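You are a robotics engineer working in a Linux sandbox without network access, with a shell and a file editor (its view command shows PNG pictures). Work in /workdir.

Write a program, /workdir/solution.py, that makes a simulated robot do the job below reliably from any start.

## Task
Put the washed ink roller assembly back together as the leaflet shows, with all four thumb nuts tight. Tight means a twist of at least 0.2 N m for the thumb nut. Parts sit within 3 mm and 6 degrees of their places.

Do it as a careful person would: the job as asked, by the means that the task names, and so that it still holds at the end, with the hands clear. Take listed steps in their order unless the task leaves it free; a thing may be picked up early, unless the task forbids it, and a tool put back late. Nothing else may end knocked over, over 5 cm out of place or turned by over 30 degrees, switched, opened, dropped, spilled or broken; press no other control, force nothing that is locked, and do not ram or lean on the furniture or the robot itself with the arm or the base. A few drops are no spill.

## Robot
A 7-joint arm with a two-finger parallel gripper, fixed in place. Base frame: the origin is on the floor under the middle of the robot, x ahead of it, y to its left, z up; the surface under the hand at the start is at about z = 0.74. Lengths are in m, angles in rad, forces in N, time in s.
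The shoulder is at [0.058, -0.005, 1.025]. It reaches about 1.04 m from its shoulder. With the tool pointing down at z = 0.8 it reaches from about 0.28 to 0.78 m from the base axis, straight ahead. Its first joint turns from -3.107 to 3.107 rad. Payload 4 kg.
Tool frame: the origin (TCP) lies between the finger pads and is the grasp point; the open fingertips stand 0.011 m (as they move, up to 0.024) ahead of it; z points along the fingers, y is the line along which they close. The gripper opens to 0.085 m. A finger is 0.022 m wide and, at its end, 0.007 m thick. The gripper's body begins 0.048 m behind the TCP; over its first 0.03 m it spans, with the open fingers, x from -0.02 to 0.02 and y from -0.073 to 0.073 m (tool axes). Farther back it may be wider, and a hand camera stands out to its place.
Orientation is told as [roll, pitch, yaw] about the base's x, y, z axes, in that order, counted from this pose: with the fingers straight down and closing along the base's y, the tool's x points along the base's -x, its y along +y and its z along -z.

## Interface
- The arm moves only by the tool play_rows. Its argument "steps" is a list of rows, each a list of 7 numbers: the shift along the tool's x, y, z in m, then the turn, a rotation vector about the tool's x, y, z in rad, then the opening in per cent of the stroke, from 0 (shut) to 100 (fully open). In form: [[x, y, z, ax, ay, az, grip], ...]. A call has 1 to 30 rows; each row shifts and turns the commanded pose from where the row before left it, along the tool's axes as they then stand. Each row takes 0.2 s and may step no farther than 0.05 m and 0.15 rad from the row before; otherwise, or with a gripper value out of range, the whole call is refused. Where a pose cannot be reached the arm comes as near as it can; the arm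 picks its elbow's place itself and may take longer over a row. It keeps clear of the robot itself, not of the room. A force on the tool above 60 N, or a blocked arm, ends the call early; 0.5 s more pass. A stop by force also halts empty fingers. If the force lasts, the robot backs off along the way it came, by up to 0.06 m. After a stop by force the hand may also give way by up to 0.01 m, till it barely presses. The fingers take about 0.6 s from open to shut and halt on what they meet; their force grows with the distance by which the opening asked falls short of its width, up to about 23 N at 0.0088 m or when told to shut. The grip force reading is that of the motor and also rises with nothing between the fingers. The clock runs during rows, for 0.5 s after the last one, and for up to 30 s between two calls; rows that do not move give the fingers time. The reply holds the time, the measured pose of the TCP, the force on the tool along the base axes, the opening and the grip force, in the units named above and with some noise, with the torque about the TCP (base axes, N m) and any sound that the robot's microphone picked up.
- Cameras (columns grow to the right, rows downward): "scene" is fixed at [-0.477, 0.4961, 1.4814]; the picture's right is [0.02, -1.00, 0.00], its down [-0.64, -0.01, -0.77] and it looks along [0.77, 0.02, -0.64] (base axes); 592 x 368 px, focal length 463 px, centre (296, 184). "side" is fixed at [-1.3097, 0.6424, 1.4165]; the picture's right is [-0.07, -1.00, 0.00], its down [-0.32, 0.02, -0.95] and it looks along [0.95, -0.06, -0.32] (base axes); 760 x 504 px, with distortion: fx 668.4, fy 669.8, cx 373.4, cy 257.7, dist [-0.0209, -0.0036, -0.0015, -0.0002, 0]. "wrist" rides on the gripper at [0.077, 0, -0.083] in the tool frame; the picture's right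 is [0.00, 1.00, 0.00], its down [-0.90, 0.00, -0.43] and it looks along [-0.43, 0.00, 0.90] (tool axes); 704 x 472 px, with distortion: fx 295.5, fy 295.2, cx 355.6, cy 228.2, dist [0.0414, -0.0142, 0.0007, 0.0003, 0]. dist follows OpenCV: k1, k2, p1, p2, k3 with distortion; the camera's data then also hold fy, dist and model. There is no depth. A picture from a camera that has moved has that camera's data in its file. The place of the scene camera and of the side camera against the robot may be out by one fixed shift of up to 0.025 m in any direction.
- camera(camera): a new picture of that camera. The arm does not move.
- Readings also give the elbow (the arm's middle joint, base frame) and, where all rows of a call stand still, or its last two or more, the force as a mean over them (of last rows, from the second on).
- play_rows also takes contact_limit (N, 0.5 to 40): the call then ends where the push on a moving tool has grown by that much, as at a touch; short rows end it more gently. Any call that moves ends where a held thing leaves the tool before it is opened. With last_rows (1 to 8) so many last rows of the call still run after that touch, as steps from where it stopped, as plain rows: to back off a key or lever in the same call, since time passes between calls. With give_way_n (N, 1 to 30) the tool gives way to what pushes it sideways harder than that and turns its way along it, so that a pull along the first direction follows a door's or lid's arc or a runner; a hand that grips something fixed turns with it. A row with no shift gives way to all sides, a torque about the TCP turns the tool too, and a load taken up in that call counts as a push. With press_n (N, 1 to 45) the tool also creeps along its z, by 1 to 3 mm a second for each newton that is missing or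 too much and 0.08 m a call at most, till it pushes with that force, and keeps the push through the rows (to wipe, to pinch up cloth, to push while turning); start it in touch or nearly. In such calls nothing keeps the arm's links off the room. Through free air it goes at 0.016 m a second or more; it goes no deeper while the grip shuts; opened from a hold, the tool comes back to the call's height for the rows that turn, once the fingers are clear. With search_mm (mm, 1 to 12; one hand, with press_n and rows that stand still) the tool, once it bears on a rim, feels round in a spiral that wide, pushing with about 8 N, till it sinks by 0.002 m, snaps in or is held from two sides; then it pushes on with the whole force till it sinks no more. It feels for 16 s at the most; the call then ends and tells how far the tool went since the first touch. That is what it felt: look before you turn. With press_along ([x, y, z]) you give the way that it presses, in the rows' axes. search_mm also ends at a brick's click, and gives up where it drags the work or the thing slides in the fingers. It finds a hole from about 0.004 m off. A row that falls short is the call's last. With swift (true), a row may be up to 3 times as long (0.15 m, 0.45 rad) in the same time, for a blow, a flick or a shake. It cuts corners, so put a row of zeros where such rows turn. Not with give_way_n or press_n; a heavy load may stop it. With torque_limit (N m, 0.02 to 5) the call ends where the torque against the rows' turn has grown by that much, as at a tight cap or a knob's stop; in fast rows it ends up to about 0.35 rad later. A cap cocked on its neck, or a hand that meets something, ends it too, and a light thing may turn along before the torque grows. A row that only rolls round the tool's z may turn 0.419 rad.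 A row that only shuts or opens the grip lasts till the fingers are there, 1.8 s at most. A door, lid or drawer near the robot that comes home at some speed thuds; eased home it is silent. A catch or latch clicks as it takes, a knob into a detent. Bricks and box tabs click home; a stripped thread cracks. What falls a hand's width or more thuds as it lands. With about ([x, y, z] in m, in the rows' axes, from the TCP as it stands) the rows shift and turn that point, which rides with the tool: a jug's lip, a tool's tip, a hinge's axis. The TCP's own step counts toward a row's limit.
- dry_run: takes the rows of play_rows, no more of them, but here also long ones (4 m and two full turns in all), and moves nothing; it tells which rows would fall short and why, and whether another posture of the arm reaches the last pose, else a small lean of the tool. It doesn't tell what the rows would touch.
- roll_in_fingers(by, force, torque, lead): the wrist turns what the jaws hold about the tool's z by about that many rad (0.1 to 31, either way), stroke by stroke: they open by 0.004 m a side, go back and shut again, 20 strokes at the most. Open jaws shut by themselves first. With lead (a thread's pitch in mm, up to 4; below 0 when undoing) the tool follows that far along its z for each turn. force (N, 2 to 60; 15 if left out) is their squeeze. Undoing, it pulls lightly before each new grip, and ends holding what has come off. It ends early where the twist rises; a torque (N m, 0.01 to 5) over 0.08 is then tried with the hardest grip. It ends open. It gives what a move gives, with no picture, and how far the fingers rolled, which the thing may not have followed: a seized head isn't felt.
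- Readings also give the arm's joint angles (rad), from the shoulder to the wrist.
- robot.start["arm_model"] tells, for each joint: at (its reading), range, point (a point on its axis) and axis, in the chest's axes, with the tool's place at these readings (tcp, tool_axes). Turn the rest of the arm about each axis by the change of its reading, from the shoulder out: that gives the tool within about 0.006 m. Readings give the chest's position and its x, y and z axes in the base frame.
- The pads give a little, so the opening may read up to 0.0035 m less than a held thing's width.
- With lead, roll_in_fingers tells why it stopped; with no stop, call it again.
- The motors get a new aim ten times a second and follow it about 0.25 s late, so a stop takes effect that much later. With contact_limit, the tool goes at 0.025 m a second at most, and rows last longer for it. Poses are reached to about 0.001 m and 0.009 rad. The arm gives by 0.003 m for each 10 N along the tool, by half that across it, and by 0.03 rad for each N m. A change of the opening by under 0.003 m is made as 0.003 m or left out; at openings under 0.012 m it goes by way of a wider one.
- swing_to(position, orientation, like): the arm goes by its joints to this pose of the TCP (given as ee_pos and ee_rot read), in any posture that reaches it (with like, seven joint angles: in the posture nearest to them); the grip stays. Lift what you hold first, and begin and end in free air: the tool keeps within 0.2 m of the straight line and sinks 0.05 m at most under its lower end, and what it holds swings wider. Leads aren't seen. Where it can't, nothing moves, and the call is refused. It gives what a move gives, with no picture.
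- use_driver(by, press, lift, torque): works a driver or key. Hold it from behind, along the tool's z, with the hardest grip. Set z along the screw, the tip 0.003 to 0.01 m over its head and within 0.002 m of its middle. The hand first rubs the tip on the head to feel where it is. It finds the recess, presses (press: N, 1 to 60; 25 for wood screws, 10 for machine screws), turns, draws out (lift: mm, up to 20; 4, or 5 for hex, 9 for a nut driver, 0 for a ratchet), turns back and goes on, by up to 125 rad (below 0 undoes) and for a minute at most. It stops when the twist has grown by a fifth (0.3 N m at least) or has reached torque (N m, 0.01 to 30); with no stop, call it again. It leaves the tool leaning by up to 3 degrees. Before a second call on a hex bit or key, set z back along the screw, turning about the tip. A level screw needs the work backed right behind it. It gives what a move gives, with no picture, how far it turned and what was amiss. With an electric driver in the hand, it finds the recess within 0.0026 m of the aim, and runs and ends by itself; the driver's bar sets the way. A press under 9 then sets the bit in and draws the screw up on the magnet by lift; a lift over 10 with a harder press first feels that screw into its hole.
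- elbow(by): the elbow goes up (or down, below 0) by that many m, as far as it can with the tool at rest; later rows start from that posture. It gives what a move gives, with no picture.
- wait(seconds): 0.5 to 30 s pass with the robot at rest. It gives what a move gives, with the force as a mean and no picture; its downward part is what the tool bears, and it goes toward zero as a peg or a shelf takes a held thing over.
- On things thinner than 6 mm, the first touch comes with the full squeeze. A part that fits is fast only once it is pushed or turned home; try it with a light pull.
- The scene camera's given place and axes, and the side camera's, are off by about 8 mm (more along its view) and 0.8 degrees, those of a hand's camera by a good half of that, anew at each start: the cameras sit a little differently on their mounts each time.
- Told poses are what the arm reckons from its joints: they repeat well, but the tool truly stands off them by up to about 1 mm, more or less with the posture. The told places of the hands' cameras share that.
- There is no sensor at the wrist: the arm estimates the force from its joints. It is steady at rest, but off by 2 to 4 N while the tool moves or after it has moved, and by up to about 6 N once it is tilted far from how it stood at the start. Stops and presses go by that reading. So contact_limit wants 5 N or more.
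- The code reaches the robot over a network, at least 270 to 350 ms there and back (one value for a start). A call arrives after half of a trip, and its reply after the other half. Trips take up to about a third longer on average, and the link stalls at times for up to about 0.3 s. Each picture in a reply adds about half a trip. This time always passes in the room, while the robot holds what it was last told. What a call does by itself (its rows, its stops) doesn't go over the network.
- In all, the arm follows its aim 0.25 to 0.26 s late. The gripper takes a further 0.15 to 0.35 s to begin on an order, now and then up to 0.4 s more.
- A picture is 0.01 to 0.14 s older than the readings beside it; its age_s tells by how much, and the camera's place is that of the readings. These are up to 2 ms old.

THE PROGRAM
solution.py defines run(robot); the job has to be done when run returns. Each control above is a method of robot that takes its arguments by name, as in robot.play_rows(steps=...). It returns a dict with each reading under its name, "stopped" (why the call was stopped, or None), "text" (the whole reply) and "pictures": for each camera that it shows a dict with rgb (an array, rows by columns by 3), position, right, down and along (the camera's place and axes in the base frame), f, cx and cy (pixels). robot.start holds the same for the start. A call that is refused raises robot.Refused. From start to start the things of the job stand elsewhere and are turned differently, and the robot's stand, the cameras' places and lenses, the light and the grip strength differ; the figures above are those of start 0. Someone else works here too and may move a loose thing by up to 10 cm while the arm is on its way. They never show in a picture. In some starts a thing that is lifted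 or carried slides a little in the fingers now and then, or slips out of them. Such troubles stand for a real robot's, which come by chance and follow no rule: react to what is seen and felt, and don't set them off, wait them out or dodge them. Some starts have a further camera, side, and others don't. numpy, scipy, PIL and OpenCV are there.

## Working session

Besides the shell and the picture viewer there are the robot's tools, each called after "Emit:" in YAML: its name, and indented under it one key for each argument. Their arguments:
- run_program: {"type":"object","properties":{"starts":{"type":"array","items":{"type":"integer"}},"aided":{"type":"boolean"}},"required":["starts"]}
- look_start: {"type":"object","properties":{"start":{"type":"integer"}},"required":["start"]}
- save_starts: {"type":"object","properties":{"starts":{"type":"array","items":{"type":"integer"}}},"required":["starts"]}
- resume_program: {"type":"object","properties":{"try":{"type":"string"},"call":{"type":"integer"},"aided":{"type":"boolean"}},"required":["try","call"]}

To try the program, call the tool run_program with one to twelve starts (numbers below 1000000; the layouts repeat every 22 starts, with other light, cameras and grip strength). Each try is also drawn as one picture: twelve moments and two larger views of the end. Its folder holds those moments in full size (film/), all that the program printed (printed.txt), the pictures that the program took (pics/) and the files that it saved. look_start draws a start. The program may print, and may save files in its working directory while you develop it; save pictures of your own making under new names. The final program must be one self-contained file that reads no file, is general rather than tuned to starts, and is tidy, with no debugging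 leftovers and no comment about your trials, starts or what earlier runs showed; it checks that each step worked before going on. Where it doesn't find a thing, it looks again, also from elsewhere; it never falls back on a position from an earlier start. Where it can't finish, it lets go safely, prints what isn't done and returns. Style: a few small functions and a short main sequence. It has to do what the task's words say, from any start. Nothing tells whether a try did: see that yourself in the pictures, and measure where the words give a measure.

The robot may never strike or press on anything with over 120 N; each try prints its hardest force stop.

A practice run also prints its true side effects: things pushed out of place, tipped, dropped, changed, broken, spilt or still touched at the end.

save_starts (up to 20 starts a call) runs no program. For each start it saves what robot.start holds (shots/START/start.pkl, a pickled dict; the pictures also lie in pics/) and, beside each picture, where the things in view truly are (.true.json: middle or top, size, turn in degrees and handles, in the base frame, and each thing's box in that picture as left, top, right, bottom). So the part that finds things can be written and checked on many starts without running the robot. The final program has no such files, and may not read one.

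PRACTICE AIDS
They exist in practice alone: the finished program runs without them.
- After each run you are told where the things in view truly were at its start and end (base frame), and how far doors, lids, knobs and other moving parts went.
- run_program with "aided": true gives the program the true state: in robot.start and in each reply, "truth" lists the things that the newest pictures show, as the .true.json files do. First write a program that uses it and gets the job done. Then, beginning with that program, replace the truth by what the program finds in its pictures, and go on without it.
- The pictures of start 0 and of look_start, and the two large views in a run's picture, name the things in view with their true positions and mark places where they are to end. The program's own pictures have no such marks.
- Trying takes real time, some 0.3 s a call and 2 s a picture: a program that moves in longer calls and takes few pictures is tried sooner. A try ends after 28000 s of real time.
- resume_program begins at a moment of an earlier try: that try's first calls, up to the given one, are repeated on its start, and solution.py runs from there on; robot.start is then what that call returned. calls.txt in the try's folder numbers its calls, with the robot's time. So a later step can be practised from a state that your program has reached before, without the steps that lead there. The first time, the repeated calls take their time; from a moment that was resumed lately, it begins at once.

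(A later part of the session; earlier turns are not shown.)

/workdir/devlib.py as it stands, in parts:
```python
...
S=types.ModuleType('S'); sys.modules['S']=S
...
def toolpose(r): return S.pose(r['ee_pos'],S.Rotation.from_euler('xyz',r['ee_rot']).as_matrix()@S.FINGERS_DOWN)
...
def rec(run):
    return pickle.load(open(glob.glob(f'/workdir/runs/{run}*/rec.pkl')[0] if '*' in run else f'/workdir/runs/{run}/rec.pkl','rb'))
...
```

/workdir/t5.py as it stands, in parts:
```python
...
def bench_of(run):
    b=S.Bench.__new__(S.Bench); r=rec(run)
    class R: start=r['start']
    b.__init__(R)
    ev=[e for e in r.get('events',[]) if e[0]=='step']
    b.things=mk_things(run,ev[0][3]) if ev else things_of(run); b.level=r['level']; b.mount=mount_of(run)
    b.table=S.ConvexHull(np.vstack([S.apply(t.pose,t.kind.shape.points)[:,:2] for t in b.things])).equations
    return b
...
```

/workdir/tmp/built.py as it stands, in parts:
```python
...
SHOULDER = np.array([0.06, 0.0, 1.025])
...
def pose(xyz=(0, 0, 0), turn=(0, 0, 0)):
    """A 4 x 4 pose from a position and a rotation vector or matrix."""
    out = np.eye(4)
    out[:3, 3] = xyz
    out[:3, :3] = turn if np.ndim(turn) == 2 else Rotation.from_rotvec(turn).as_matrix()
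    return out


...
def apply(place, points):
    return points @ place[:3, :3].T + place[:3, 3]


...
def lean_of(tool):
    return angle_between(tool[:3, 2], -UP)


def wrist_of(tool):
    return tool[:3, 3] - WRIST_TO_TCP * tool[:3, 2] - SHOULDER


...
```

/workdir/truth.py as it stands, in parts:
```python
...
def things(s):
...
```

```bash
cd /workdir; cat t27.py; echo -----; cat devlib.py; echo -----; cat dev/z_debug.py; echo -----; cat dev/x_drop3.py; echo -----; cat mk.py mkres.py tools.py tr.sh; ls runs
```

```text
from t5 import *
CASES=[('019_start56',85,'bronze bearing',(0.358,0.441,0.772)),('019_start54',51,'bronze bearing',(0.519,0.071,0.776)),('019_start63',171,'nylon bearing',(0.39,0.544,0.835)),('019_start65',125,'nylon bearing',(0.518,0.348,0.829)),
 ('019_start46',98,'nylon bearing',(0.333,0.455,0.772)),('019_start62',50,'bronze bearing',(0.479,0.432,0.772)),('019_start58',37,'drip pan',(0.554,0.142,0.781))]
def case(run,n):
    b=bench_of(run); e=[e for e in rec(run)['events'] if e[0]=='step' and e[2]=='find_near' and e[1]>=n-3][0]
    b.things=mk_things(run,e[3]); ns=[k for k in picfiles(run) if k>e[1]][:4]
    return b,list(views(run,only=set(ns)).values()),np.array(rec(run)['calls'][e[1]-1][2]['ee_pos'])
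if __name__=='__main__':
  for run,n,name,c in CASES[int(sys.argv[1]):int(sys.argv[2])]:
    b,V,p=case(run,n); k=K[name]; c=np.array(c); T=b.things
    G=S.sweep(k,[S.pose()],V,np.r_[p[:2],b.level],.12,T,30,16)
    near=[(i,g) for i,g in enumerate(G) if np.linalg.norm(S.apply(g,k.bulk.middle)-c)<.012][:3]; out=[]
    for i,g in near:
        s,q=S.refit(k,g,V,T,(4,3,2,1.5),S.FREE); out.append('#%d e%.0f>%.2f e%.0f free %s'%(i,1000*np.linalg.norm(S.apply(g,k.bulk.middle)-c),s,1000*np.linalg.norm(S.apply(q,k.bulk.middle)-c),b.is_free(k,q,-.006)))
    G=S.sweep(k,k.leanings,V,np.r_[p[:2],b.level],.12,T,len(k.leanings)*2,16)
    print(run,len(V),len(S.template(k,S.pose(),True)[0]),' | '.join(out),'ALL',[(i,round(np.degrees(S.tilt_of(g)))) for i,g in enumerate(G) if np.linalg.norm(S.apply(g,k.bulk.middle)-c)<.012][:6],flush=True)
-----
import os
os.environ.setdefault('OMP_NUM_THREADS','1'); os.environ.setdefault('OPENBLAS_NUM_THREADS','1')
import glob,pickle,time,types,sys,numpy as np,cv2
from montage import montage
import truth
def build():
    return ''.join(open(f).read() for f in sorted(glob.glob('/workdir/src/*.py')))
S=types.ModuleType('S'); sys.modules['S']=S
open('/workdir/tmp/built.py','w').write(build())
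exec(compile(build(),'/workdir/tmp/built.py','exec'),S.__dict__)
def toolpose(r): return S.pose(r['ee_pos'],S.Rotation.from_euler('xyz',r['ee_rot']).as_matrix()@S.FINGERS_DOWN)
def oldviews(run,mount=None):
    mount=np.eye(4) if mount is None else mount; out={}
    for n,r in pickle.load(open(f'/workdir/runs/{run}/log.pkl','rb')):
        if 'wrist' in r['pictures']:
            out[n]=S.View(r['pictures']['wrist'],mount,toolpose(r['last']),r['last']['opening']); out[n].rgb=r['pictures']['wrist']['rgb']
    return out
def overlay(v,things,s=1,hand=False,crop=None):
    im=cv2.resize(np.clip(v.image,0,255).astype(np.uint8)[...,::-1],None,fx=s,fy=s,interpolation=cv2.INTER_CUBIC).copy()
    allp=[]
    for t in things:
        i=S.visible_edges(v,t.kind.shape,t.pose,[o for o in things if o is not t])
        P=v.project(S.apply(t.pose,t.kind.shape.points[i])); allp.append(P)
        for p in (P+.5)*s-.5: cv2.circle(im,(int(p[0]*8),int(p[1]*8)),5,(0,0,255),-1,cv2.LINE_AA,3)
    if hand:
        g=np.mgrid[0:472:4,0:704:4].reshape(2,-1).T[:,::-1]
        d=np.c_[cv2.undistortPoints(g[:,None].astype(float),np.array([[v.focal[0],0,v.centre[0]],[0,v.focal[1],v.centre[1]],[0,0,1]]),v.lens)[:,0],np.ones(len(g))]
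        for p in g[~v.sees(S.apply(v.camera,d*0.5))]: cv2.circle(im,(int(p[0]*s),int(p[1]*s)),0,(0,255,0),-1)
    if crop is not None and len(allp[0]):
        lo=np.maximum((allp[0].min(0)-crop)*s,0).astype(int); hi=((allp[0].max(0)+crop)*s).astype(int); im=im[lo[1]:hi[1],lo[0]:hi[0]]
    return im[::-1,::-1].copy()
def yaw(T): return np.degrees(np.arctan2(T[1,0],T[0,0]))
K={k.name:k for k in S.KINDS}
import functools
@functools.lru_cache(None)
def rec(run):
    return pickle.load(open(glob.glob(f'/workdir/runs/{run}*/rec.pkl')[0] if '*' in run else f'/workdir/runs/{run}/rec.pkl','rb'))
def views(run,mount=None,only=None):
    R=rec(run); mount=mount_of(run) if mount is None else mount; out={}; last=R['start']
    for n,(name,kw,r) in enumerate(R['calls'],1):
        if isinstance(r,str): continue
        if 'ee_pos' in r: last=r
        if name=='camera' and kw['camera']=='wrist' and (only is None or n in only):
            p=dict(r['pictures']['wrist']); p['rgb']=cv2.imread(picfiles(run)[n])[...,::-1]
            out[n]=S.View(p,mount,last['opening']); out[n].rgb=p['rgb']; out[n].truth=r.get('truth')
    return out
def mount_of(run):
    R=rec(run); m=S.Mount(R['start']['pictures']['wrist'],toolpose(R['start'])); m.true=m.told@R['mount']; return m
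def mk_things(run,lst):
    sh=np.eye(4) if rec(run).get('fixed') else mount_of(run).shift
    sh=S.pose(sh[:3,3]*(1,1,0))
    return [S.Thing(K[n],sh@p,s) for n,p,s in lst]
def things_of(run): return mk_things(run,rec(run)['things'])
def show(run,ns,out='/workdir/tmp/a.png',cols=3,scale=.75):
    montage([cv2.imread(picfiles(run)[n])[::-1,::-1].copy() for n in ns],out,cols,scale,list(ns))

import functools
@functools.lru_cache(None)
def picfiles(run):
    fs=sorted(glob.glob(f'/workdir/runs/{run}/pics/*_wrist.png'),key=lambda f:int(os.path.basename(f).split('_')[0]))[1:]
    ns=[n for n,(name,kw,r) in enumerate(rec(run)['calls'],1) if name=='camera' and kw['camera']=='wrist']
    return dict(zip(ns,fs))
-----


# ================================================================ development hooks
import pickle as _pickle, time as _time, os as _os, traceback as _tb, resource as _res
_LOG = open('trace.txt', 'w', buffering=1)
_REC = []
_KNOWN = {'clock', 'ee_pos', 'ee_rot', 'wrist_force', 'moment', 'opening', 'gripper_force', 'joint angles', 'elbow',
          'chest position', 'chest axes', "joints allow a turn about the tool's z of"}
_STATE = {'clock': 0.0}
def dbg(*a):
    print('   #', *a, file=_LOG)
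def _p(T): return '(%.4f %.4f %.4f y%.1f)' % (*T[:3, 3], np.degrees(np.arctan2(T[1, 0], T[0, 0])))
def _d(A, B):
    D = inv(A) @ B
    return 'd(%.1f %.1f %.1f)mm (%.1f %.1f %.1f)deg' % (*D[:3, 3] * 1000, *np.degrees(rotvec(D)))
class _Proxy:
    def __init__(s, robot):
        s._r = robot; s.start = robot.start; s.Refused = robot.Refused; s.n = 0
    def __getattr__(s, name):
        f = getattr(s._r, name)
        def call(**kw):
            s.n += 1
            opts = {k: v for k, v in kw.items() if k not in ('steps', 'position', 'orientation', 'like')}
            try: r = f(**kw)
            except s.Refused as e:
                print(s.n, name, 'REFUSED', e, file=_LOG); _REC.append((name, kw, str(e))); raise
            slim = dict(r); slim['pictures'] = {c: {k: v for k, v in p.items() if k != 'rgb'} for c, p in r.get('pictures', {}).items()}
            _REC.append((name, kw, slim))
            if 'truth' in r: _STATE['truth'] = r['truth']
            if 'ee_pos' in r:
                _STATE['clock'] = r['clock']
                extra = [l for l in r['text'].split('\n') if l.split(':')[0] not in _KNOWN and l.strip() and not l.startswith('stopped')]
                print(s.n, name, len(kw.get('steps', [])), opts or '', 't%.0f' % r['clock'], np.round(r['ee_pos'], 4), 'F', r['wrist_force'], 'Mz', r['moment'][2], 'op %.1f' % (r['opening'] * 1000),
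                      'q3,7 %.2f %.2f' % (r['joint angles'][2], r['joint angles'][6]), 'elb %.2f' % r['elbow'][2], r['stopped'] or '', extra or '', file=_LOG)
            else: print(s.n, name, opts, file=_LOG)
            return r
        return call
_find = Bench.find
def _find2(s, kind, *a, **k):
    n = len(s.things); t = _time.process_time(); out = _find(s, kind, *a, **k)
    if _time.process_time() - t > 0.05:
        dbg('find', kind.name, [(_p(x.pose), 'tilt %.0f' % np.degrees(tilt_of(x.pose)), round(match(x.kind, x.pose, a[0], s.besides(x)), 2)) for x in s.things[n:]], 'cpu %.1f' % (_time.process_time() - t))
    return out
Bench.find = _find2
_cal = Bench.calibrate
def _cal2(s, views, *a):
    _cal(s, views, *a); dbg('cal', _p(s.frame.pose), _d(s.mount.told, s.mount.true), 'match %.2f' % match(FRAME, s.frame.pose, views[-1:]))
Bench.calibrate = _cal2
_init = Bench.__init__
def _init2(s, *a):
    _init(s, *a); _STATE['bench'] = s
Bench.__init__ = _init2
def _wrap(owner, name, after):
    f = owner[name] if isinstance(owner, dict) else getattr(owner, name)
    def g(*a, **k):
        return after(f, *a, **k)
    if isinstance(owner, dict): owner[name] = g
    else: setattr(owner, name, g)
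def _see(f, s, thing, view):
    before = thing.pose
    try: f(s, thing, view)
    finally: dbg('see', thing.kind.name, _p(thing.pose), _d(before, thing.pose), 'match %.2f' % match(thing.kind, thing.pose, [view], s.besides(thing)))
_wrap(Bench, 'see', _see)
def _truth_of(s, thing):
    """true centre minus believed centre in the tool frame, and tilt"""
    tr = _STATE.get('truth')
    if not tr: return ''
    pts = thing.kind.bulk.points; c = apply(thing.pose, (pts.min(0) + pts.max(0)) / 2)
    same = [x for x in tr if x['name'] == thing.kind.name]
    if not same: return 'truth none'
    x = min(same, key=lambda x: np.linalg.norm(np.array(x['centre']) - c)); d = np.array(x['centre']) - c
    return 'TRUE base%s tool%s tilt %s' % (np.round(d * 1000, 1), np.round(d @ s.arm.tool[:3, :3] * 1000, 1), x['tilt'])
def _see_held(f, s, view):
    before = s.hold; f(s, view); h = s.hold
    dbg('held', s.held.kind.name, 'shift (%.1f %.1f %.1f)' % tuple((h[:3, 3] - before[:3, 3]) * 1000), 'turn %.1f' % np.degrees(rotvec(h @ inv(before))[1]), 'match %.2f' % match(s.held.kind, view.tool @ h, [view]), _truth_of(s, s.held))
    _EV.append(('held', len(_REC), s.held.kind.name, before, h))
_wrap(Bench, 'see_held', _see_held)
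def _sits(f, s, thing, views):
    out = f(s, thing, views)
    dbg('sits', out, np.round([refit(thing.kind, raised(thing.pose, h * MM), views, s.besides(thing), (2, 1.5))[0] for h in (0, 5, 10, 20)], 2))
    return out
_wrap(Bench, 'sits', _sits)
def _turn(f, arm, tools, stepwise):
    out = f(arm, tools, stepwise)
    if stepwise: dbg('twists', out[0].round(2).tolist(), 'ptp %.1f' % (np.ptp(out[1]) * 1000))
    return out
_wrap(globals(), 'turn_nut', _turn)
def _closer(f, s, thing):
    n = len(s.things); t = _time.process_time(); f(s, thing)
    if len(s.things) < n: return dbg('closer: gone', _truth_of(s, thing))
    thing = s.things[-1]
    dbg('closer', thing.kind.name, _p(thing.pose), 'tilt %.0f' % np.degrees(tilt_of(thing.pose)), _truth_of(s, thing), 'cpu %.0f' % (_time.process_time() - t))
_wrap(globals(), 'look_closer', _closer)
def _see_frame(f, s, view):
    before = s.frame.pose
    try: return f(s, view)
    finally: dbg('frame', _p(s.frame.pose), _d(before, s.frame.pose), 'match %.2f' % match(FRAME, s.frame.pose, [view], s.besides(s.frame)), _truth_of(s, s.frame))
_wrap(Bench, 'see_frame', _see_frame)
def _check(f, s, thing):
    try: return f(s, thing)
    finally:
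        dbg('checked', thing.kind.name, _truth_of(s, thing))
        _EV.append(('checked', len(_REC), s.things.index(thing) if thing in s.things else -1, [(t.kind.name, t.pose, t.seat) for t in s.things]))
_wrap(globals(), 'check', _check)
_EV = []
def _step(name):
    def g(f, bench, *a, **k):
        dbg('==', name, *[x.kind.name + _p(x.pose) if isinstance(x, Thing) else x.name if isinstance(x, Kind) else 'lean %.0f' % np.degrees(lean_of(x.tool)) if isinstance(x, Grip) else '' for x in a])
        _EV.append(('step', len(_REC), name, [(t.kind.name, t.pose, t.seat) for t in bench.things], bench.hold))
        try: return f(bench, *a, **k)
        except Trouble as t:
            dbg('!! Trouble in', name, t); raise
    _wrap(globals(), name, g)
for _n in ('fit_part', 'pick', 'set_down', 'insert', 'tighten', 'find_near', 'look_closer', 'leave'): _step(_n)
def _feel(f, s, *goals, **k):
    out = f(s, *goals, **k); dbg('feel short %.1f' % (out * 1000), _d(goals[-1], s.tool)); return out
_wrap(Arm, 'feel', _feel)
_run = run
def run(robot):
    try:
        _run(_Proxy(robot))
    except Exception:
        print(_tb.format_exc()[-900:]); dbg(_tb.format_exc())
    b = _STATE['bench']
    start = dict(robot.start); start['pictures'] = {c: {k: v for k, v in p.items() if k != 'rgb'} for c, p in start['pictures'].items()}
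    _pickle.dump(dict(start=start, calls=_REC, events=_EV, mount=inv(b.mount.told) @ b.mount.true, fixed=True, level=b.level, things=[(t.kind.name, t.pose, t.seat) for t in b.things]), open('rec.pkl', 'wb'))
    print('things %d clock %.0f cpu %.0f rss %d' % (len(b.things), _STATE['clock'], _time.process_time(), _res.getrusage(0).ru_maxrss // 1024))
-----

_DROP = {}
def _fit3(f, bench, kind, seat):
    if 'rng' not in _DROP:
        rng = _DROP['rng'] = np.random.default_rng(int(bench.mount.told[0, 2] * 1e7) % 1000003 + int(bench.frame.pose[0, 3] * 1e5))
        _DROP['n'] = -1
        _DROP['steps'] = {int(rng.choice([0, 0, 1, 3, 5, 6])), int(rng.integers(4, 12)), int(rng.integers(12, 16))}
        dbg('forced drops at', _DROP['steps'])
    _DROP['n'] += 1; _DROP['armed'] = _DROP['n'] in _DROP['steps']
    return f(bench, kind, seat)
_wrap(globals(), 'fit_part', _fit3)
def _line3(f, bench, seat):
    if _DROP['armed']:
        _DROP['armed'] = False
        _, tool = aim_at(bench, seat); arm = bench.arm
        play = Arm.play
        def cut(s, poses, *a, **k):
            Arm.play = play
            xy = np.array([p[:2, 3] for p in poses]); d = np.linalg.norm(xy - xy[-1], axis=1)
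            n = int(np.argmax(d <= d.max() * _DROP['rng'].uniform(0.0, 0.6))) + 1
            play(s, poses[:n]); s.jaws(s.opening + 0.012); s.jaws(0); dbg('FORCED DROP', bench.held.kind.name)
        Arm.play = cut
        try: bench.move(raised(tool, bench.clear_height(tool) - tool[2, 3]))
        except Trouble:
            raise
        finally: Arm.play = play
    return f(bench, seat)
_wrap(globals(), 'line_up', _line3)
-----
import sys,glob
s=''.join(open(f).read() for f in sorted(glob.glob('/workdir/src/*.py')))
if 'final' not in sys.argv: s+=open('/workdir/dev/z_debug.py').read()
for a in sys.argv[1:]:
    if a.endswith('.py'): s+=open(a).read()
compile(s,'solution.py','exec'); open('/workdir/solution.py','w').write(s); print(len(s.split('\n')),'lines')
"""mkres.py RUN CALL [extra.py]: solution.py that takes up the state of RUN at CALL; extra defines go(bench)"""
import sys,base64,zlib,subprocess
from devlib import *
run,call=sys.argv[1],int(sys.argv[2]); R=rec(run)
ev=[e for e in R['events'] if e[0] in('step','checked') and e[1]<=call][-1]
th=mk_things(run,ev[3]); hold=ev[4] if ev[0]=='step' else None
first=mk_things(run,[e for e in R['events'] if e[0]=='step'][0][3])
table=S.ConvexHull(np.vstack([S.apply(t.pose,t.kind.shape.points)[:,:2] for t in first])).equations
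start={k:v for k,v in R['start'].items() if k!='truth'}
def plain(x):
    if isinstance(x,dict): return {k:plain(v) for k,v in x.items()}
    if isinstance(x,(list,tuple)): return [plain(v) for v in x]
    return x.tolist() if hasattr(x,'tolist') else x
st=plain(dict(start=start,things=[(t.kind.name,t.pose,t.seat) for t in th],hold=hold,mount=R['mount'],level=R['level'],table=table))
print('event',ev[:3])
open('tmp/res.py','w').write('''
_S = %r
def _resume(robot):
    class R: start = _S['start']
    b = Bench(R); b.arm = Arm(robot); b.arm.aim = b.arm.opening
    K = {k.name: k for k in KINDS}
    b.things = [Thing(K[n], np.array(p), None if s is None else np.array(s)) for n, p, s in _S['things']]
    b.level = _S['level']; b.table = np.array(_S['table']); b.mount.true = b.mount.told @ np.array(_S['mount'])
    if _S['hold'] is not None:
        b.hold = np.array(_S['hold']); b.held = min(b.things, key=lambda t: apart(t.pose, b.arm.tool @ b.hold)); b.arm.aim = 0
    go(b)
_run = _resume
'''%st)
subprocess.run(['python','mk.py','tmp/res.py']+sys.argv[3:])
def sub(path, old, new, count=1):
    path={'A':'a_geometry','B':'b_kinds','C':'c_vision','D':'d_motion','E':'e_bench','F':'f_plan','G':'g_job'}.get(path,path)
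    if '/' not in path: path='/workdir/src/%s.py'%path
    s=open(path).read()
    assert s.count(old)>=1, (path, old[:60])
    open(path,'w').write(s.replace(old,new,count))
#!/bin/bash
# tr.sh RUN FROM TO : compact trace between call numbers
awk -v a=$2 -v b=$3 '/^[0-9]/{n=$1} n>=a && n<=b' /workdir/runs/$1/trace.txt | grep -v "camera {" | sed -e 's/play_rows/pr/; s/contact_limit/cl/; s/\[.mean force[^]]*\].\]//; s/ Mz [-0-9.]*//; s/ elb [0-9.]*//; s/; the commanded pose is now the measured one//' | cut -c1-${4:-200}
003_start0
004_start0
005_start0
006_start13
006_start17
006_start2
006_start20
007_start13
007_start2
007_start20
007_start6
008_start25
008_start6
009_start44
009_start57
009_start64
010_start44
010_start50
010_start57
010_start64
011_start26
011_start33
011_start44
011_start50
011_start57
011_start64
012_start57
013_start57
014_start57
015_start57
016_start1
016_start16
016_start8
017_start66
017_start67
017_start69
017_start71
017_start73
017_start75
017_start76
017_start78
018_start0
018_start1
018_start2
018_start3
018_start5
018_start7
019_start46
019_start49
019_start52
019_start54
019_start56
019_start58
019_start59
019_start60
019_start61
019_start62
019_start63
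019_start65
```

```bash
cd /workdir; cat t5.py; echo -----; cat t17.py; echo ----; cat t20.py; echo ----; cat t26.py; ls runs/019* | head -30
```

```text
from devlib import *
def bench_of(run):
    b=S.Bench.__new__(S.Bench); r=rec(run)
    class R: start=r['start']
    b.__init__(R)
    ev=[e for e in r.get('events',[]) if e[0]=='step']
    b.things=mk_things(run,ev[0][3]) if ev else things_of(run); b.level=r['level']; b.mount=mount_of(run)
    b.table=S.ConvexHull(np.vstack([S.apply(t.pose,t.kind.shape.points)[:,:2] for t in b.things])).equations
    return b
class Done(Exception): pass
def fake(b,log):
    def pick(bench,t,g): b._g=(t,g); log.append('%s:%.0f'%(t.kind.name[:3],np.degrees(S.lean_of(g.tool))))
    def set_down(bench,place=None):
        t,g=b._g; log.append('[r%.2f->r%.2f tilt%.0f lean%.0f]'%(S.polar(t.pose)[0],S.polar(place)[0],np.degrees(S.tilt_of(place)),np.degrees(S.lean_of(place@S.inv(g.hold))))); t.pose=place if S.tilt_of(place)>1 or t.kind in S.ROLLERS else S.pose((*place[:2,3],b.level),(0,0,np.radians(yaw(place))))
    S.pick,S.set_down,S.look_for=pick,set_down,lambda *a:None
def plan_all(b):
    log=[]; fake(b,log)
    for kind,seat in S.STEPS:
        try:
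            if not b.loose(kind): log.append('MISSING '+kind.name); continue
            S.take(b,kind,seat); t,g=b._g; p=S.seating(b,t,seat,g.hold)
            if p[2,3]>seat[2,3]+1e-6: log[-1]+='/h%.0f'%((p[2,3]-seat[2,3])*1000)
            t.seat=seat.copy(); b.place_frame(b.frame.pose)
            if kind is S.NUT:
                st=S.stroke_round(b,t); log[-1]+='/s%d@%.0f'%(len(st),np.degrees(S.lean_of(st[0]))); t.seat=S.raised(seat,-.006); b.place_frame(b.frame.pose)
        except S.Trouble as e:
            log.append('FAIL(%s)'%e)
            if b.loose(kind): b.loose(kind)[0].seat=seat; b.place_frame(b.frame.pose)
    print(' '.join(log))
if __name__=='__main__':
    for run in sys.argv[1:]:
        t=time.time(); print(run,end=' '); plan_all(bench_of(run)); print('   t %.1f'%(time.time()-t))
-----
from t5 import *
rng=np.random.default_rng(1)
names=sys.argv[1].split(','); 
for run in sys.argv[2:]:
  for name in names:
    kind=next(k for k in S.KINDS if k.name.startswith(name)); seat=next(s for k,s in S.STEPS if k is kind)
    for li,lie in enumerate(kind.lies):
        if li==0: continue
        b=bench_of(run); log=[]; fake(b,log); t=b.loose(kind)[rng.integers(len(b.loose(kind)))]
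        for _ in range(100):
            p=S.pose(np.r_[t.pose[:2,3]+rng.normal(0,.03,2),b.level],(0,0,rng.uniform(0,6.3)))@lie
            if b.is_free(kind,p,0.001,t): break
        t.pose=p; t0=time.time()
        try: S.take(b,kind,seat); res='ok'
        except S.Trouble as e: res='FAIL '+str(e)
        print(run,name,li,'r%.2f'%S.polar(p)[0],res,' '.join(log)[:170],'t%.0f'%(time.time()-t0),flush=True)
----
from t19 import *
from t5 import bench_of
for run in sys.argv[1:]:
    extra=[]; R='018_start'+run
    b=bench_of(R); first=[e for e in rec(R)['events'] if e[0]=='step'][0][1]
    S.find_leaflet(b,list(views(R,only=set(range(first+1))).values())); L=b.things[1]
    for _,n,k,last,T,V,x in drops(R):
        if x is None: continue
        T[1]=L
        b=bench_of(R); b.things=T+extra; n0=len(b.things); b.missing=lambda kind: int(len(b.things)==n0); c=np.array(x['centre']); out=[]
        t0=time.time(); b.find(k,V,last[:3,3],.12,k.leanings,0.2,8)
        if len(b.things)>n0:
            t=b.things[-1]; p=S.right_way_round(k,t.pose,V,b.things[:n0]); out.append('%.2f err%4.0f tilt%4.0f>%4.0f t%.0f'%(S.match(k,t.pose,V,b.things[:n0]),1000*np.linalg.norm(S.apply(t.pose,k.bulk.middle)-c),np.degrees(S.tilt_of(t.pose)),np.degrees(S.tilt_of(p)),time.time()-t0))
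        else: out.append('none')
        print(run,n,k.name[:6],'tilt%4d z%3.0f'%(x['tilt'],(c[2]-b.level)*1000),' | '.join(out),flush=True)
        if len(b.things)>n0 and np.linalg.norm(S.apply(b.things[-1].pose,k.bulk.middle)-c)<.006: extra.append(b.things[-1])
----
from devlib import *
# args run:call:x,y,z  -> crops of the 4 views after that call
ims=[];lab=[]
for a in sys.argv[1:]:
    run,n,c=a.split(':'); n=int(n); c=np.array(eval(c))
    ns=[k for k in picfiles(run) if k>=n][:4]
    for k,v in views(run,only=set(ns)).items():
        p=v.project(c[None])[0].astype(int)
        im=cv2.copyMakeBorder(v.rgb[...,::-1],400,400,400,400,0)[p[1]+325:p[1]+475,p[0]+325:p[0]+475]
        ims.append(cv2.resize(im[::-1,::-1],(215,215))); lab.append('%s/%d'%(run[9:],k))
montage(ims,'tmp/a.png',8,1,lab)
runs/019_start46:
calls.txt
film
film.png
pics
printed.txt
rec.pkl
solution.py
trace.txt

runs/019_start49:
calls.txt
film
film.png
pics
printed.txt
rec.pkl
solution.py
trace.txt

runs/019_start52:
calls.txt
film
film.png
pics
printed.txt
rec.pkl
solution.py
trace.txt
```

```bash
cd /workdir; grep -n "Trouble\|FORCED" runs/019_start61/trace.txt | head -12 | cut -c1-220; cat runs/019_start61/printed.txt | cut -c1-200 | head -20; n=$(awk '/^[0-9]/{n=$1} /Trouble in/{c++; if(c==2){print n; exit}}' runs/019_start61/trace.txt); echo $n; tail -n 42 runs/019_start61/trace.txt | grep -v "camera {" | cut -c1-260 | head -34
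```

```text
85:   # FORCED DROP bronze bearing
86:   # !! Trouble in insert the bronze bearing slipped out of the fingers
157:   # !! Trouble in set_down the arm stopped on its way: stopped in row 30: the arm was blocked (hand on something outside); the commanded pose is now the measured one
161:   # !! Trouble in set_down the arm stopped on its way: stopped in row 3: the arm was blocked (hand on something outside); the commanded pose is now the measured one
165:   # !! Trouble in set_down the arm stopped on its way: stopped in row 2: the arm was blocked (hand on something outside); the commanded pose is now the measured one
169:   # !! Trouble in set_down the arm stopped on its way: stopped in row 3: the arm was blocked (hand on something outside); the commanded pose is now the measured one
173:   # !! Trouble in set_down the arm stopped on its way: stopped in row 2: the arm was blocked (hand on something outside); the commanded pose is now the measured one
177:   # !! Trouble in set_down the arm stopped on its way: stopped in row 4: the arm was blocked (hand on something outside); the commanded pose is now the measured one
181:   # !! Trouble in set_down the arm stopped on its way: stopped in row 5: the arm was blocked (hand on something outside); the commanded pose is now the measured one
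182:   # !! Trouble in fit_part the bronze bearing could not be fitted
187:   # !! Trouble in set_down the arm stopped on its way: stopped in row 2: the force on the tool passed its limit at 60 N (the readings are from after the stop); the commanded pose is now the measured one
the bronze bearing slipped out of the fingers; trying again
the arm stopped on its way: stopped in row 30: the arm was blocked (hand on something outside); the commanded pose is now the measured one; trying again
the arm stopped on its way: stopped in row 3: the arm was blocked (hand on something outside); the commanded pose is now the measured one; trying again
the arm stopped on its way: stopped in row 2: the arm was blocked (hand on something outside); the commanded pose is now the measured one; trying again
the arm stopped on its way: stopped in row 3: the arm was blocked (hand on something outside); the commanded pose is now the measured one; trying again
the arm stopped on its way: stopped in row 2: the arm was blocked (hand on something outside); the commanded pose is now the measured one; trying again
the arm stopped on its way: stopped in row 4: the arm was blocked (hand on something outside); the commanded pose is now the measured one; trying again
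the arm stopped on its way: stopped in row 5: the arm was blocked (hand on something outside); the commanded pose is now the measured one; trying again
Stopped, as the bronze bearing could not be fitted. Not fitted: bronze bearing, bronze bearing, bronze bearing, bronze bearing, nylon bearing, nylon bearing, rubber roller, rubber roller, copper rolle
things 19 clock 316 cpu 64 rss 428
100
   # feel short 0.1 d(0.1 -1.1 -0.2)mm (0.2 0.3 0.1)deg
97 play_rows 1  t278 [0.2096 0.3924 0.7675] F [1.1, -0.3, 0.0] Mz 0.05 op 26.0 q3,7 0.30 -0.45 elb 1.32  ['mean force: [1.02, -0.45, 0.02]']
98 play_rows 4  t280 [0.2097 0.3923 0.7972] F [0.3, -0.6, -3.2] Mz -0.05 op 26.0 q3,7 0.34 -0.51 elb 1.33  
   # == set_down 
99 play_rows 30  t287 [0.7073 0.0494 0.8772] F [0.2, -0.4, -2.1] Mz -0.06 op 26.0 q3,7 -0.05 2.07 elb 1.17 stopped in row 30: the arm was blocked (hand on something outside); the commanded pose is now the measured one ['the wrist leant on something, up to 67 N
100 elbow 0 {'by': 0.3} t288 [0.7073 0.0493 0.8772] F [0.4, -0.5, -2.4] Mz -0.04 op 26.0 q3,7 -0.05 2.07 elb 1.17  ['out of reach, approached as far as the arm can: row 1', 'hardest press of base, trunk or arm so far: 66 N', 'stops so far: 1']
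   # !! Trouble in set_down the arm stopped on its way: stopped in row 30: the arm was blocked (hand on something outside); the commanded pose is now the measured one
   # == set_down
101 play_rows 5  t290 [0.7063 0.0444 0.877 ] F [0.3, -0.8, -1.7] Mz -0.04 op 26.0 q3,7 -0.06 2.08 elb 1.17 stopped in row 3: the arm was blocked (hand on something outside); the commanded pose is now the measured one ['the wrist leant on something, up to 44 N'
102 elbow 0 {'by': 0.3} t292 [0.7062 0.0442 0.8768] F [0.3, -0.6, -1.9] Mz -0.04 op 26.0 q3,7 -0.06 2.08 elb 1.17  ['out of reach, approached as far as the arm can: row 1', 'hardest press of base, trunk or arm so far: 66 N', 'stops so far: 2']
   # !! Trouble in set_down the arm stopped on its way: stopped in row 3: the arm was blocked (hand on something outside); the commanded pose is now the measured one
   # == set_down
103 play_rows 5  t294 [0.7047 0.0446 0.8771] F [-0.1, -0.2, -1.4] Mz -0.01 op 26.0 q3,7 -0.06 2.08 elb 1.17 stopped in row 2: the arm was blocked (hand on something outside); the commanded pose is now the measured one ['the wrist leant on something, up to 29 N
104 elbow 0 {'by': 0.3} t295 [0.7048 0.0443 0.877 ] F [-0.1, 0.5, -2.3] Mz 0.0 op 26.0 q3,7 -0.06 2.08 elb 1.17  ['out of reach, approached as far as the arm can: row 1', 'hardest press of base, trunk or arm so far: 66 N', 'stops so far: 3']
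   # !! Trouble in set_down the arm stopped on its way: stopped in row 2: the arm was blocked (hand on something outside); the commanded pose is now the measured one
   # == set_down
105 play_rows 5  t297 [0.7049 0.0442 0.8768] F [-0.2, -1.8, -0.6] Mz -0.06 op 26.0 q3,7 -0.07 2.08 elb 1.17 stopped in row 3: the arm was blocked (hand on something outside); the commanded pose is now the measured one ['the wrist leant on something, up to 44 N
106 elbow 0 {'by': 0.3} t298 [0.7048 0.044  0.8767] F [-0.2, -1.8, -0.6] Mz -0.06 op 26.0 q3,7 -0.07 2.08 elb 1.17  ['out of reach, approached as far as the arm can: row 1', 'hardest press of base, trunk or arm so far: 66 N', 'stops so far: 4']
   # !! Trouble in set_down the arm stopped on its way: stopped in row 3: the arm was blocked (hand on something outside); the commanded pose is now the measured one
   # == set_down
107 play_rows 5  t300 [0.7043 0.0444 0.8763] F [-0.3, -2.0, -3.8] Mz -0.01 op 26.0 q3,7 -0.07 2.08 elb 1.17 stopped in row 2: the arm was blocked (hand on something outside); the commanded pose is now the measured one ['the wrist leant on something, up to 43 N
108 elbow 0 {'by': 0.3} t301 [0.7043 0.0444 0.876 ] F [-1.3, -2.0, -3.5] Mz -0.19 op 26.0 q3,7 -0.07 2.08 elb 1.17  ['out of reach, approached as far as the arm can: row 1', 'hardest press of base, trunk or arm so far: 66 N', 'stops so far: 5']
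   # !! Trouble in set_down the arm stopped on its way: stopped in row 2: the arm was blocked (hand on something outside); the commanded pose is now the measured one
   # == set_down
109 play_rows 7  t304 [0.704  0.0425 0.8765] F [1.3, 1.0, -2.8] Mz 0.1 op 26.0 q3,7 -0.07 2.07 elb 1.17 stopped in row 4: the arm was blocked (hand on something outside); the commanded pose is now the measured one ['the wrist leant on something, up to 87 N', '
110 elbow 0 {'by': 0.3} t305 [0.7039 0.0426 0.8762] F [0.8, 0.9, -2.9] Mz 0.05 op 26.0 q3,7 -0.07 2.07 elb 1.17  ['out of reach, approached as far as the arm can: row 1', 'hardest press of base, trunk or arm so far: 66 N', 'stops so far: 6']
   # !! Trouble in set_down the arm stopped on its way: stopped in row 4: the arm was blocked (hand on something outside); the commanded pose is now the measured one
   # == set_down
111 play_rows 7  t307 [0.704  0.0429 0.8764] F [0.3, -1.1, -0.3] Mz -0.03 op 26.0 q3,7 -0.07 2.08 elb 1.17 stopped in row 5: the arm was blocked (hand on something outside); the commanded pose is now the measured one ['the wrist leant on something, up to 46 N'
112 elbow 0 {'by': 0.3} t308 [0.7041 0.0427 0.8763] F [0.3, -1.1, -0.4] Mz -0.03 op 26.0 q3,7 -0.08 2.08 elb 1.17  ['out of reach, approached as far as the arm can: row 1', 'hardest press of base, trunk or arm so far: 66 N', 'stops so far: 7']
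   # !! Trouble in set_down the arm stopped on its way: stopped in row 5: the arm was blocked (hand on something outside); the commanded pose is now the measured one
   # !! Trouble in fit_part the bronze bearing could not be fitted
   # == leave
   # == set_down
```

```bash
cd /workdir; grep "find \|closer\|FORCED\|Trouble" runs/019_start56/trace.txt | sed -n 12,44p | cut -c1-230
```

```text
   # find drip pan [('(0.2453 0.4258 0.7401 y123.7)', 'tilt 0', 0.53)] cpu 2.4
   # == look_closer drip pan(0.2453 0.4258 0.7401 y123.7)
   # closer drip pan (0.2456 0.4264 0.7392 y123.4) tilt 0 TRUE base[-0.6  0.6  0.8] tool[-0.8  0.2 -0.8] tilt 0 cpu 8
   # !! Trouble in insert the bronze bearing slipped out of the fingers
   # find bronze bearing [] cpu 3.7
   # find bronze bearing [] cpu 46.0
   # find bronze bearing [('(0.5639 0.3821 0.7496 y-122.2)', 'tilt 90', 0.39)] cpu 44.2
   # == look_closer bronze bearing(0.5639 0.3821 0.7496 y-122.2)
   # closer: gone TRUE base[-106.1   79.1   49.4] tool[-77.9 107.1 -49.3] tilt 0
   # find bronze bearing [('(0.6412 0.3001 0.7496 y168.2)', 'tilt 90', 0.44)] cpu 43.6
   # == look_closer bronze bearing(0.6412 0.3001 0.7496 y168.2)
   # closer bronze bearing (0.6399 0.3013 0.7467 y43.2) tilt 90 TRUE base[-157.5  133.6   52.3] tool[-113.4  172.4  -52.8] tilt 0 cpu 7
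   # find bronze bearing [('(0.5690 0.3855 0.7496 y-16.0)', 'tilt 90', 0.45)] cpu 3.9
   # == look_closer bronze bearing(0.5690 0.3855 0.7496 y-16.0)
   # closer: gone TRUE base[-111.4   75.5   49.4] tool[-74.6 112.3 -48.8] tilt 0
   # find bronze bearing [] cpu 54.0
   # find bronze bearing [('(0.6389 0.3026 0.7496 y-116.2)', 'tilt 90', 0.41)] cpu 47.4
   # == look_closer bronze bearing(0.6389 0.3026 0.7496 y-116.2)
   # closer bronze bearing (0.6406 0.3008 0.7453 y63.8) tilt 90 TRUE base[-158.3  134.1   53.7] tool[-114.7  173.1  -52.9] tilt 0 cpu 5
   # find bronze bearing [('(0.6140 0.3412 0.7496 y44.8)', 'tilt 90', 0.44)] cpu 3.8
   # == look_closer bronze bearing(0.6140 0.3412 0.7496 y44.8)
   # closer: gone TRUE base[-131.8   93.6   49.4] tool[-87.6 136.  -49.2] tilt 0
   # find bronze bearing [] cpu 52.9
   # find bronze bearing [('(0.5610 0.3854 0.7496 y-52.3)', 'tilt 90', 0.37)] cpu 47.3
   # == look_closer bronze bearing(0.5610 0.3854 0.7496 y-52.3)
   # closer: gone TRUE base[-103.2   75.8   49.4] tool[-75.  103.6 -49.8] tilt 0
   # find bronze bearing [('(0.6418 0.2996 0.7496 y-143.7)', 'tilt 90', 0.4)] cpu 41.3
   # == look_closer bronze bearing(0.6418 0.2996 0.7496 y-143.7)
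   # closer bronze bearing (0.6394 0.3022 0.7461 y43.4) tilt 90 TRUE base[-156.9  132.8   52.9] tool[-111.8  172.6  -52.6] tilt 0 cpu 7
   # find bronze bearing [('(0.6425 0.3115 0.7496 y56.2)', 'tilt 90', 0.43)] cpu 3.7
   # == look_closer bronze bearing(0.6425 0.3115 0.7496 y56.2)
   # closer: gone TRUE base[-160.1  123.4   49.4] tool[-104.7  172.9  -49.6] tilt 0
   # find bronze bearing [] cpu 50.7
```

```bash
cd /workdir; cat > t28.py <<'E'
from t5 import *
run='019_start61'; R=rec(run); b=bench_of(run)
r=R['calls'][98][2]; T=toolpose(r); print(r['text'][-500:]); print('lean',np.degrees(S.lean_of(T)),'wrist',S.wrist_of(T)+S.SHOULDER, 'elbow',r['elbow'])
P=np.vstack([S.apply(t.pose,t.kind.shape.points)[:,:2] for t in b.things]); H=S.ConvexHull(np.r_[P,[S.SHOULDER[:2]]])
print(H.points[H.vertices].round(2).tolist()); print('outside',(H.equations@np.r_[(S.wrist_of(T)+S.SHOULDER)[:2],1]).max())
for t in b.things[:3]: print(t.kind.name,t.pose[:3,3].round(2))
E
python t28.py; ls runs/019_start61/film | head -20
```

```text
gripper_force: 34.6
joint angles: [-0.335, 1.232, -0.054, 0.747, -0.885, 1.599, 2.073]
elbow: [0.433, -0.1348, 1.165]
joints allow a turn about the tool's z of: [5.236, -1.047]
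the wrist leant on something, up to 67 N
chest position: [0.0001, -0.0001, 1.0247]
chest axes: [[1.0, 0.0, 0.0], [0.0, 1.0, 0.0], [0.0, 0.0, 1.0]]
hardest press of base, trunk or arm so far: 66 N
stops so far: 1
stopped in row 30: the arm was blocked (hand on something outside); the commanded pose is now the measured one
lean 57.98361547097182 wrist [ 0.71137763 -0.21341629  1.04155014] elbow [0.433, -0.1348, 1.165]
[[0.8, 0.17], [0.8, 0.45], [0.8, 0.46], [0.51, 0.75], [0.5, 0.75], [0.25, 0.79], [0.12, 0.8], [0.12, 0.8], [0.12, 0.8], [0.11, 0.79], [0.11, 0.79], [0.11, 0.79], [0.11, 0.78], [0.09, 0.45], [0.06, 0.0], [0.66, -0.04], [0.66, -0.04], [0.67, -0.04], [0.67, -0.04], [0.67, -0.04], [0.8, 0.16], [0.8, 0.16]]
outside 0.17768834964420516
roller frame [0.41 0.39 0.74]
leaflet [0.54 0.49 0.74]
rack [0.59 0.17 0.74]
00_0s.png
01_13s.png
02_36s.png
03_50s.png
04_98s.png
05_126s.png
06_151s.png
07_177s.png
08_221s.png
09_246s.png
10_292s.png
11_317s.png
```

View /workdir/runs/019_start61/film.png

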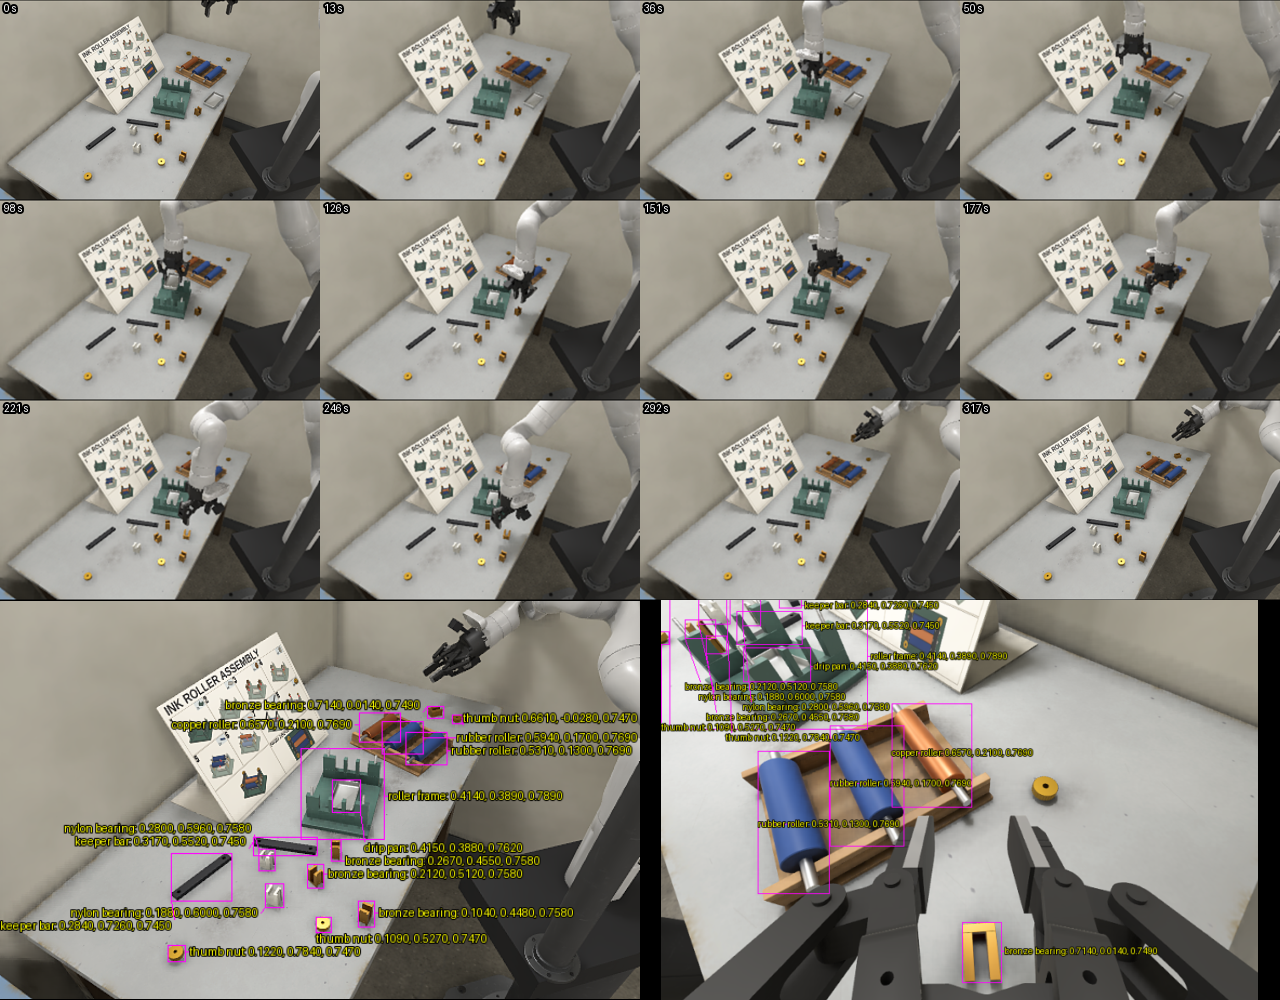

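```bash
cd /workdir; cat t25.py; python t25.py 2>&1 | tail -40
```

```text
from devlib import *
# natural slips: when after the grip, and where relative to the frame
for f in sorted(glob.glob('runs/*/rec.pkl')):
    run=f.split('/')[1]
    if run[:3] in('012','013','014','015'): continue
    R=rec(run); 
    if not R['things']: continue
    F=mk_things(run,R['things'])[0].pose; grip=None; lifts=0; out=[]
    for n,(name,kw,r) in enumerate(R['calls'],1):
        if isinstance(r,str) or 'ee_pos' not in r: continue
        if name=='play_rows' and len(kw['steps'])==1 and kw['steps'][0][6]==0 and r['ee_pos'][2]<0.80 and r['opening']>.005: grip=(n,r['clock'],np.array(r['ee_pos'])); lifts+=1
        if 'left the' in (r['stopped'] or '') and grip:
            p=np.array(r['ee_pos']); out.append('#%d +%d calls %.1fs moved %.0f up %.0f at %s'%(n,n-grip[0],r['clock']-grip[1],np.linalg.norm(p[:2]-grip[2][:2])*1000,(p[2]-grip[2][2])*1000,(S.apply(S.inv(F),p)[:2]*1000).round()))
    print(run,'lifts',lifts,' | '.join(out))
009_start57 lifts 0 
009_start64 lifts 0 
010_start44 lifts 9 
010_start50 lifts 2 
010_start57 lifts 13 
010_start64 lifts 1 
011_start26 lifts 18 
011_start33 lifts 17 #43 +1 calls 2.8s moved 29 up 6 at [-7. 20.]
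011_start44 lifts 17 
011_start50 lifts 5 #69 +3 calls 3.8s moved 0 up 112 at [-94. 284.]
011_start57 lifts 20 
011_start64 lifts 3 #45 +3 calls 3.5s moved 0 up 110 at [74. 93.] | #50 +1 calls 3.2s moved 38 up 6 at [-1. -6.]
016_start1 lifts 2 
016_start8 lifts 36 
017_start67 lifts 17 #181 +2 calls 3.3s moved 0 up 112 at [301. 106.]
017_start69 lifts 16 
017_start71 lifts 10 #71 +2 calls 5.1s moved 107 up 111 at [124. -22.] | #115 +2 calls 4.4s moved 169 up 113 at [102.  37.]
017_start73 lifts 17 
017_start75 lifts 16 
017_start76 lifts 15 
018_start0 lifts 6 
018_start1 lifts 8 #143 +2 calls 4.2s moved 147 up 111 at [228. 102.]
018_start2 lifts 5 
018_start3 lifts 13 #75 +2 calls 3.6s moved 50 up 113 at [-187.  120.]
018_start5 lifts 16 
018_start7 lifts 8 
019_start46 lifts 7 
019_start49 lifts 22 
019_start52 lifts 29 #773 +1 calls 1.6s moved 1 up 30 at [-470.  152.]
019_start54 lifts 5 
019_start56 lifts 6 #33 +1 calls 1.7s moved 1 up 31 at [ 77. 139.] | #84 +2 calls 4.9s moved 244 up 112 at [-47.  35.]
019_start58 lifts 1 
019_start59 lifts 21 
019_start60 lifts 38 #405 +2 calls 3.2s moved 2 up 112 at [-327. -161.] | #820 +2 calls 3.3s moved 1 up 113 at [-327. -163.] | #956 +2 calls 3.1s moved 1 up 113 at [-332.  -11.] | #1009 +3 calls 11.0s moved 44 up 32 at [-315.   -5.]
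019_start61 lifts 4 
019_start62 lifts 5 
019_start63 lifts 9 
019_start65 lifts 7 
```

```bash
cd /workdir; grep -h -B1 "Trouble in [a-z_]* the .* slipped" runs/01[6-9]*/trace.txt | grep "^[0-9]" | grep -v "left the" | sed -e 's/.* op \([-0-9.]*\) .*/\1/' | tr '\n' ' '; echo; grep -h "left the" runs/01[6-9]*/trace.txt | sed -e 's/.* op \([-0-9.]*\) .*/\1/' | tr '\n' ' '; echo; grep -h "left the" runs/017*/trace.txt | head -2 | cut -c1-330; grep -h "   # closer " runs/019*/trace.txt | wc -l;  grep -h "   # find " runs/019*/trace.txt | grep "cpu [0-9]\.[0-9]$" | grep -o "^   # find [a-z]* [a-z]*\|, 0\.[0-9]*)" | tr '\n' ' ' | sed 's/   # find /\n/g' | grep "," | awk -F, '{k=$1; for(i=2;i<=NF;i++) a[k]=a[k] $i} END{for(k in a) print k, a[k]}' | tr -d ')' | cut -c1-400
```

```text
0.0 0.0 0.0 0.0 15.6 0.0 0.0 0.0 0.0 45.2 0.0 0.0 0.0 0.0 0.0 
181 play_rows 18  t457 [0.0335 0.5741 0.8786] F [0.1, -0.1, 0.9] Mz -0.2 op 0.0 q3,7 -0.23 0.59 elb 1.32 stopped in row 4: the held thing left the tool; the commanded pose is now the measured one 
71 play_rows 18  t190 [0.3065 0.491  0.8906] F [-2.2, 1.3, 1.4] Mz -0.04 op 0.0 q3,7 0.16 0.26 elb 1.35 stopped in row 14: the held thing left the tool; the commanded pose is now the measured one ['heard: thud']
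90
thumb nut   0.72  0.71  0.7  0.69  0.77  0.74  0.66  0.61  0.66  0.32  0.78  0.77  0.74  0.74  0.72  0.66  0.67  0.68  0.66  0.67  0.67  0.66  0.74  0.74  0.74  0.74  0.76  0.73  0.66  0.66  0.64  0.68  0.64  0.64  0.64  0.73  0.71  0.62  0.59  0.79  0.74  0.72  0.72  0.81  0.76  0.74  0.67  0.65  0.75  0.71  0.71  0.64  0.72  0.66  0.63  0.62  0.8  0.75  0.74  0.67  0.71  0.69  0.68  0.56 
bronze bearing   0.57  0.55  0.52  0.46  0.6  0.52  0.52  0.47  0.62  0.6  0.5  0.48  0.56  0.55  0.54  0.46  0.39  0.38  0.38  0.41  0.37  0.38  0.39  0.38  0.55  0.54  0.53  0.52  0.45  0.44  0.43  0.43  0.43  0.62  0.58  0.58  0.52  0.61  0.55  0.54  0.51  0.62  0.6  0.54  0.49  0.51  0.65  0.64  0.65  0.65  0.64  0.65  0.64  0.64  0.65  0.65  0.65  0.65  0.64  0.64  0.64  0.65  0.64  0.64  0.6
rubber roller   0.58  0.53  0.58  0.57  0.62  0.62  0.55  0.55  0.63  0.61  0.64  0.63  0.66  0.64  0.64  0.62  0.63  0.61  0.61  0.61  0.62  0.62  0.61  0.59 
copper roller   0.5  0.51  0.56  0.53  0.6  0.56  0.57  0.58  0.56  0.55  0.6  0.62 
nylon bearing   0.49  0.46  0.51  0.41  0.57  0.5  0.53  0.46  0.53  0.51  0.52  0.51  0.55  0.52  0.54  0.51  0.47  0.53  0.61  0.49  0.53  0.5  0.55  0.46  0.53  0.48  0.54  0.51 
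drip pan   0.55  0.56  0.62  0.54  0.5  0.53  0.59  0.38  0.39  0.38  0.39  0.33  0.39  0.34  0.58  0.6  0.55  0.56  0.6  0.54 
keeper bar   0.72  0.7  0.62  0.52  0.77  0.71  0.8  0.78  0.68  0.78  0.72  0.63  0.68  0.66  0.65  0.64  0.8  0.76  0.76  0.79  0.72  0.75  0.61  0.69  0.64  0.74  0.71  0.73  0.68 
rack    0.5  0.58  0.54  0.55  0.54  0.56  0.61  0.59  0.55  0.56  0.58  0.55 
leaflet    0.56  0.51  0.55  0.54  0.58  0.55  0.57  0.53  0.52  0.51  0.48  0.57  0.59  0.55  0.54  0.62  0.58  0.52  0.49  0.56  0.55  0.55  0.53  0.53  0.54 
```

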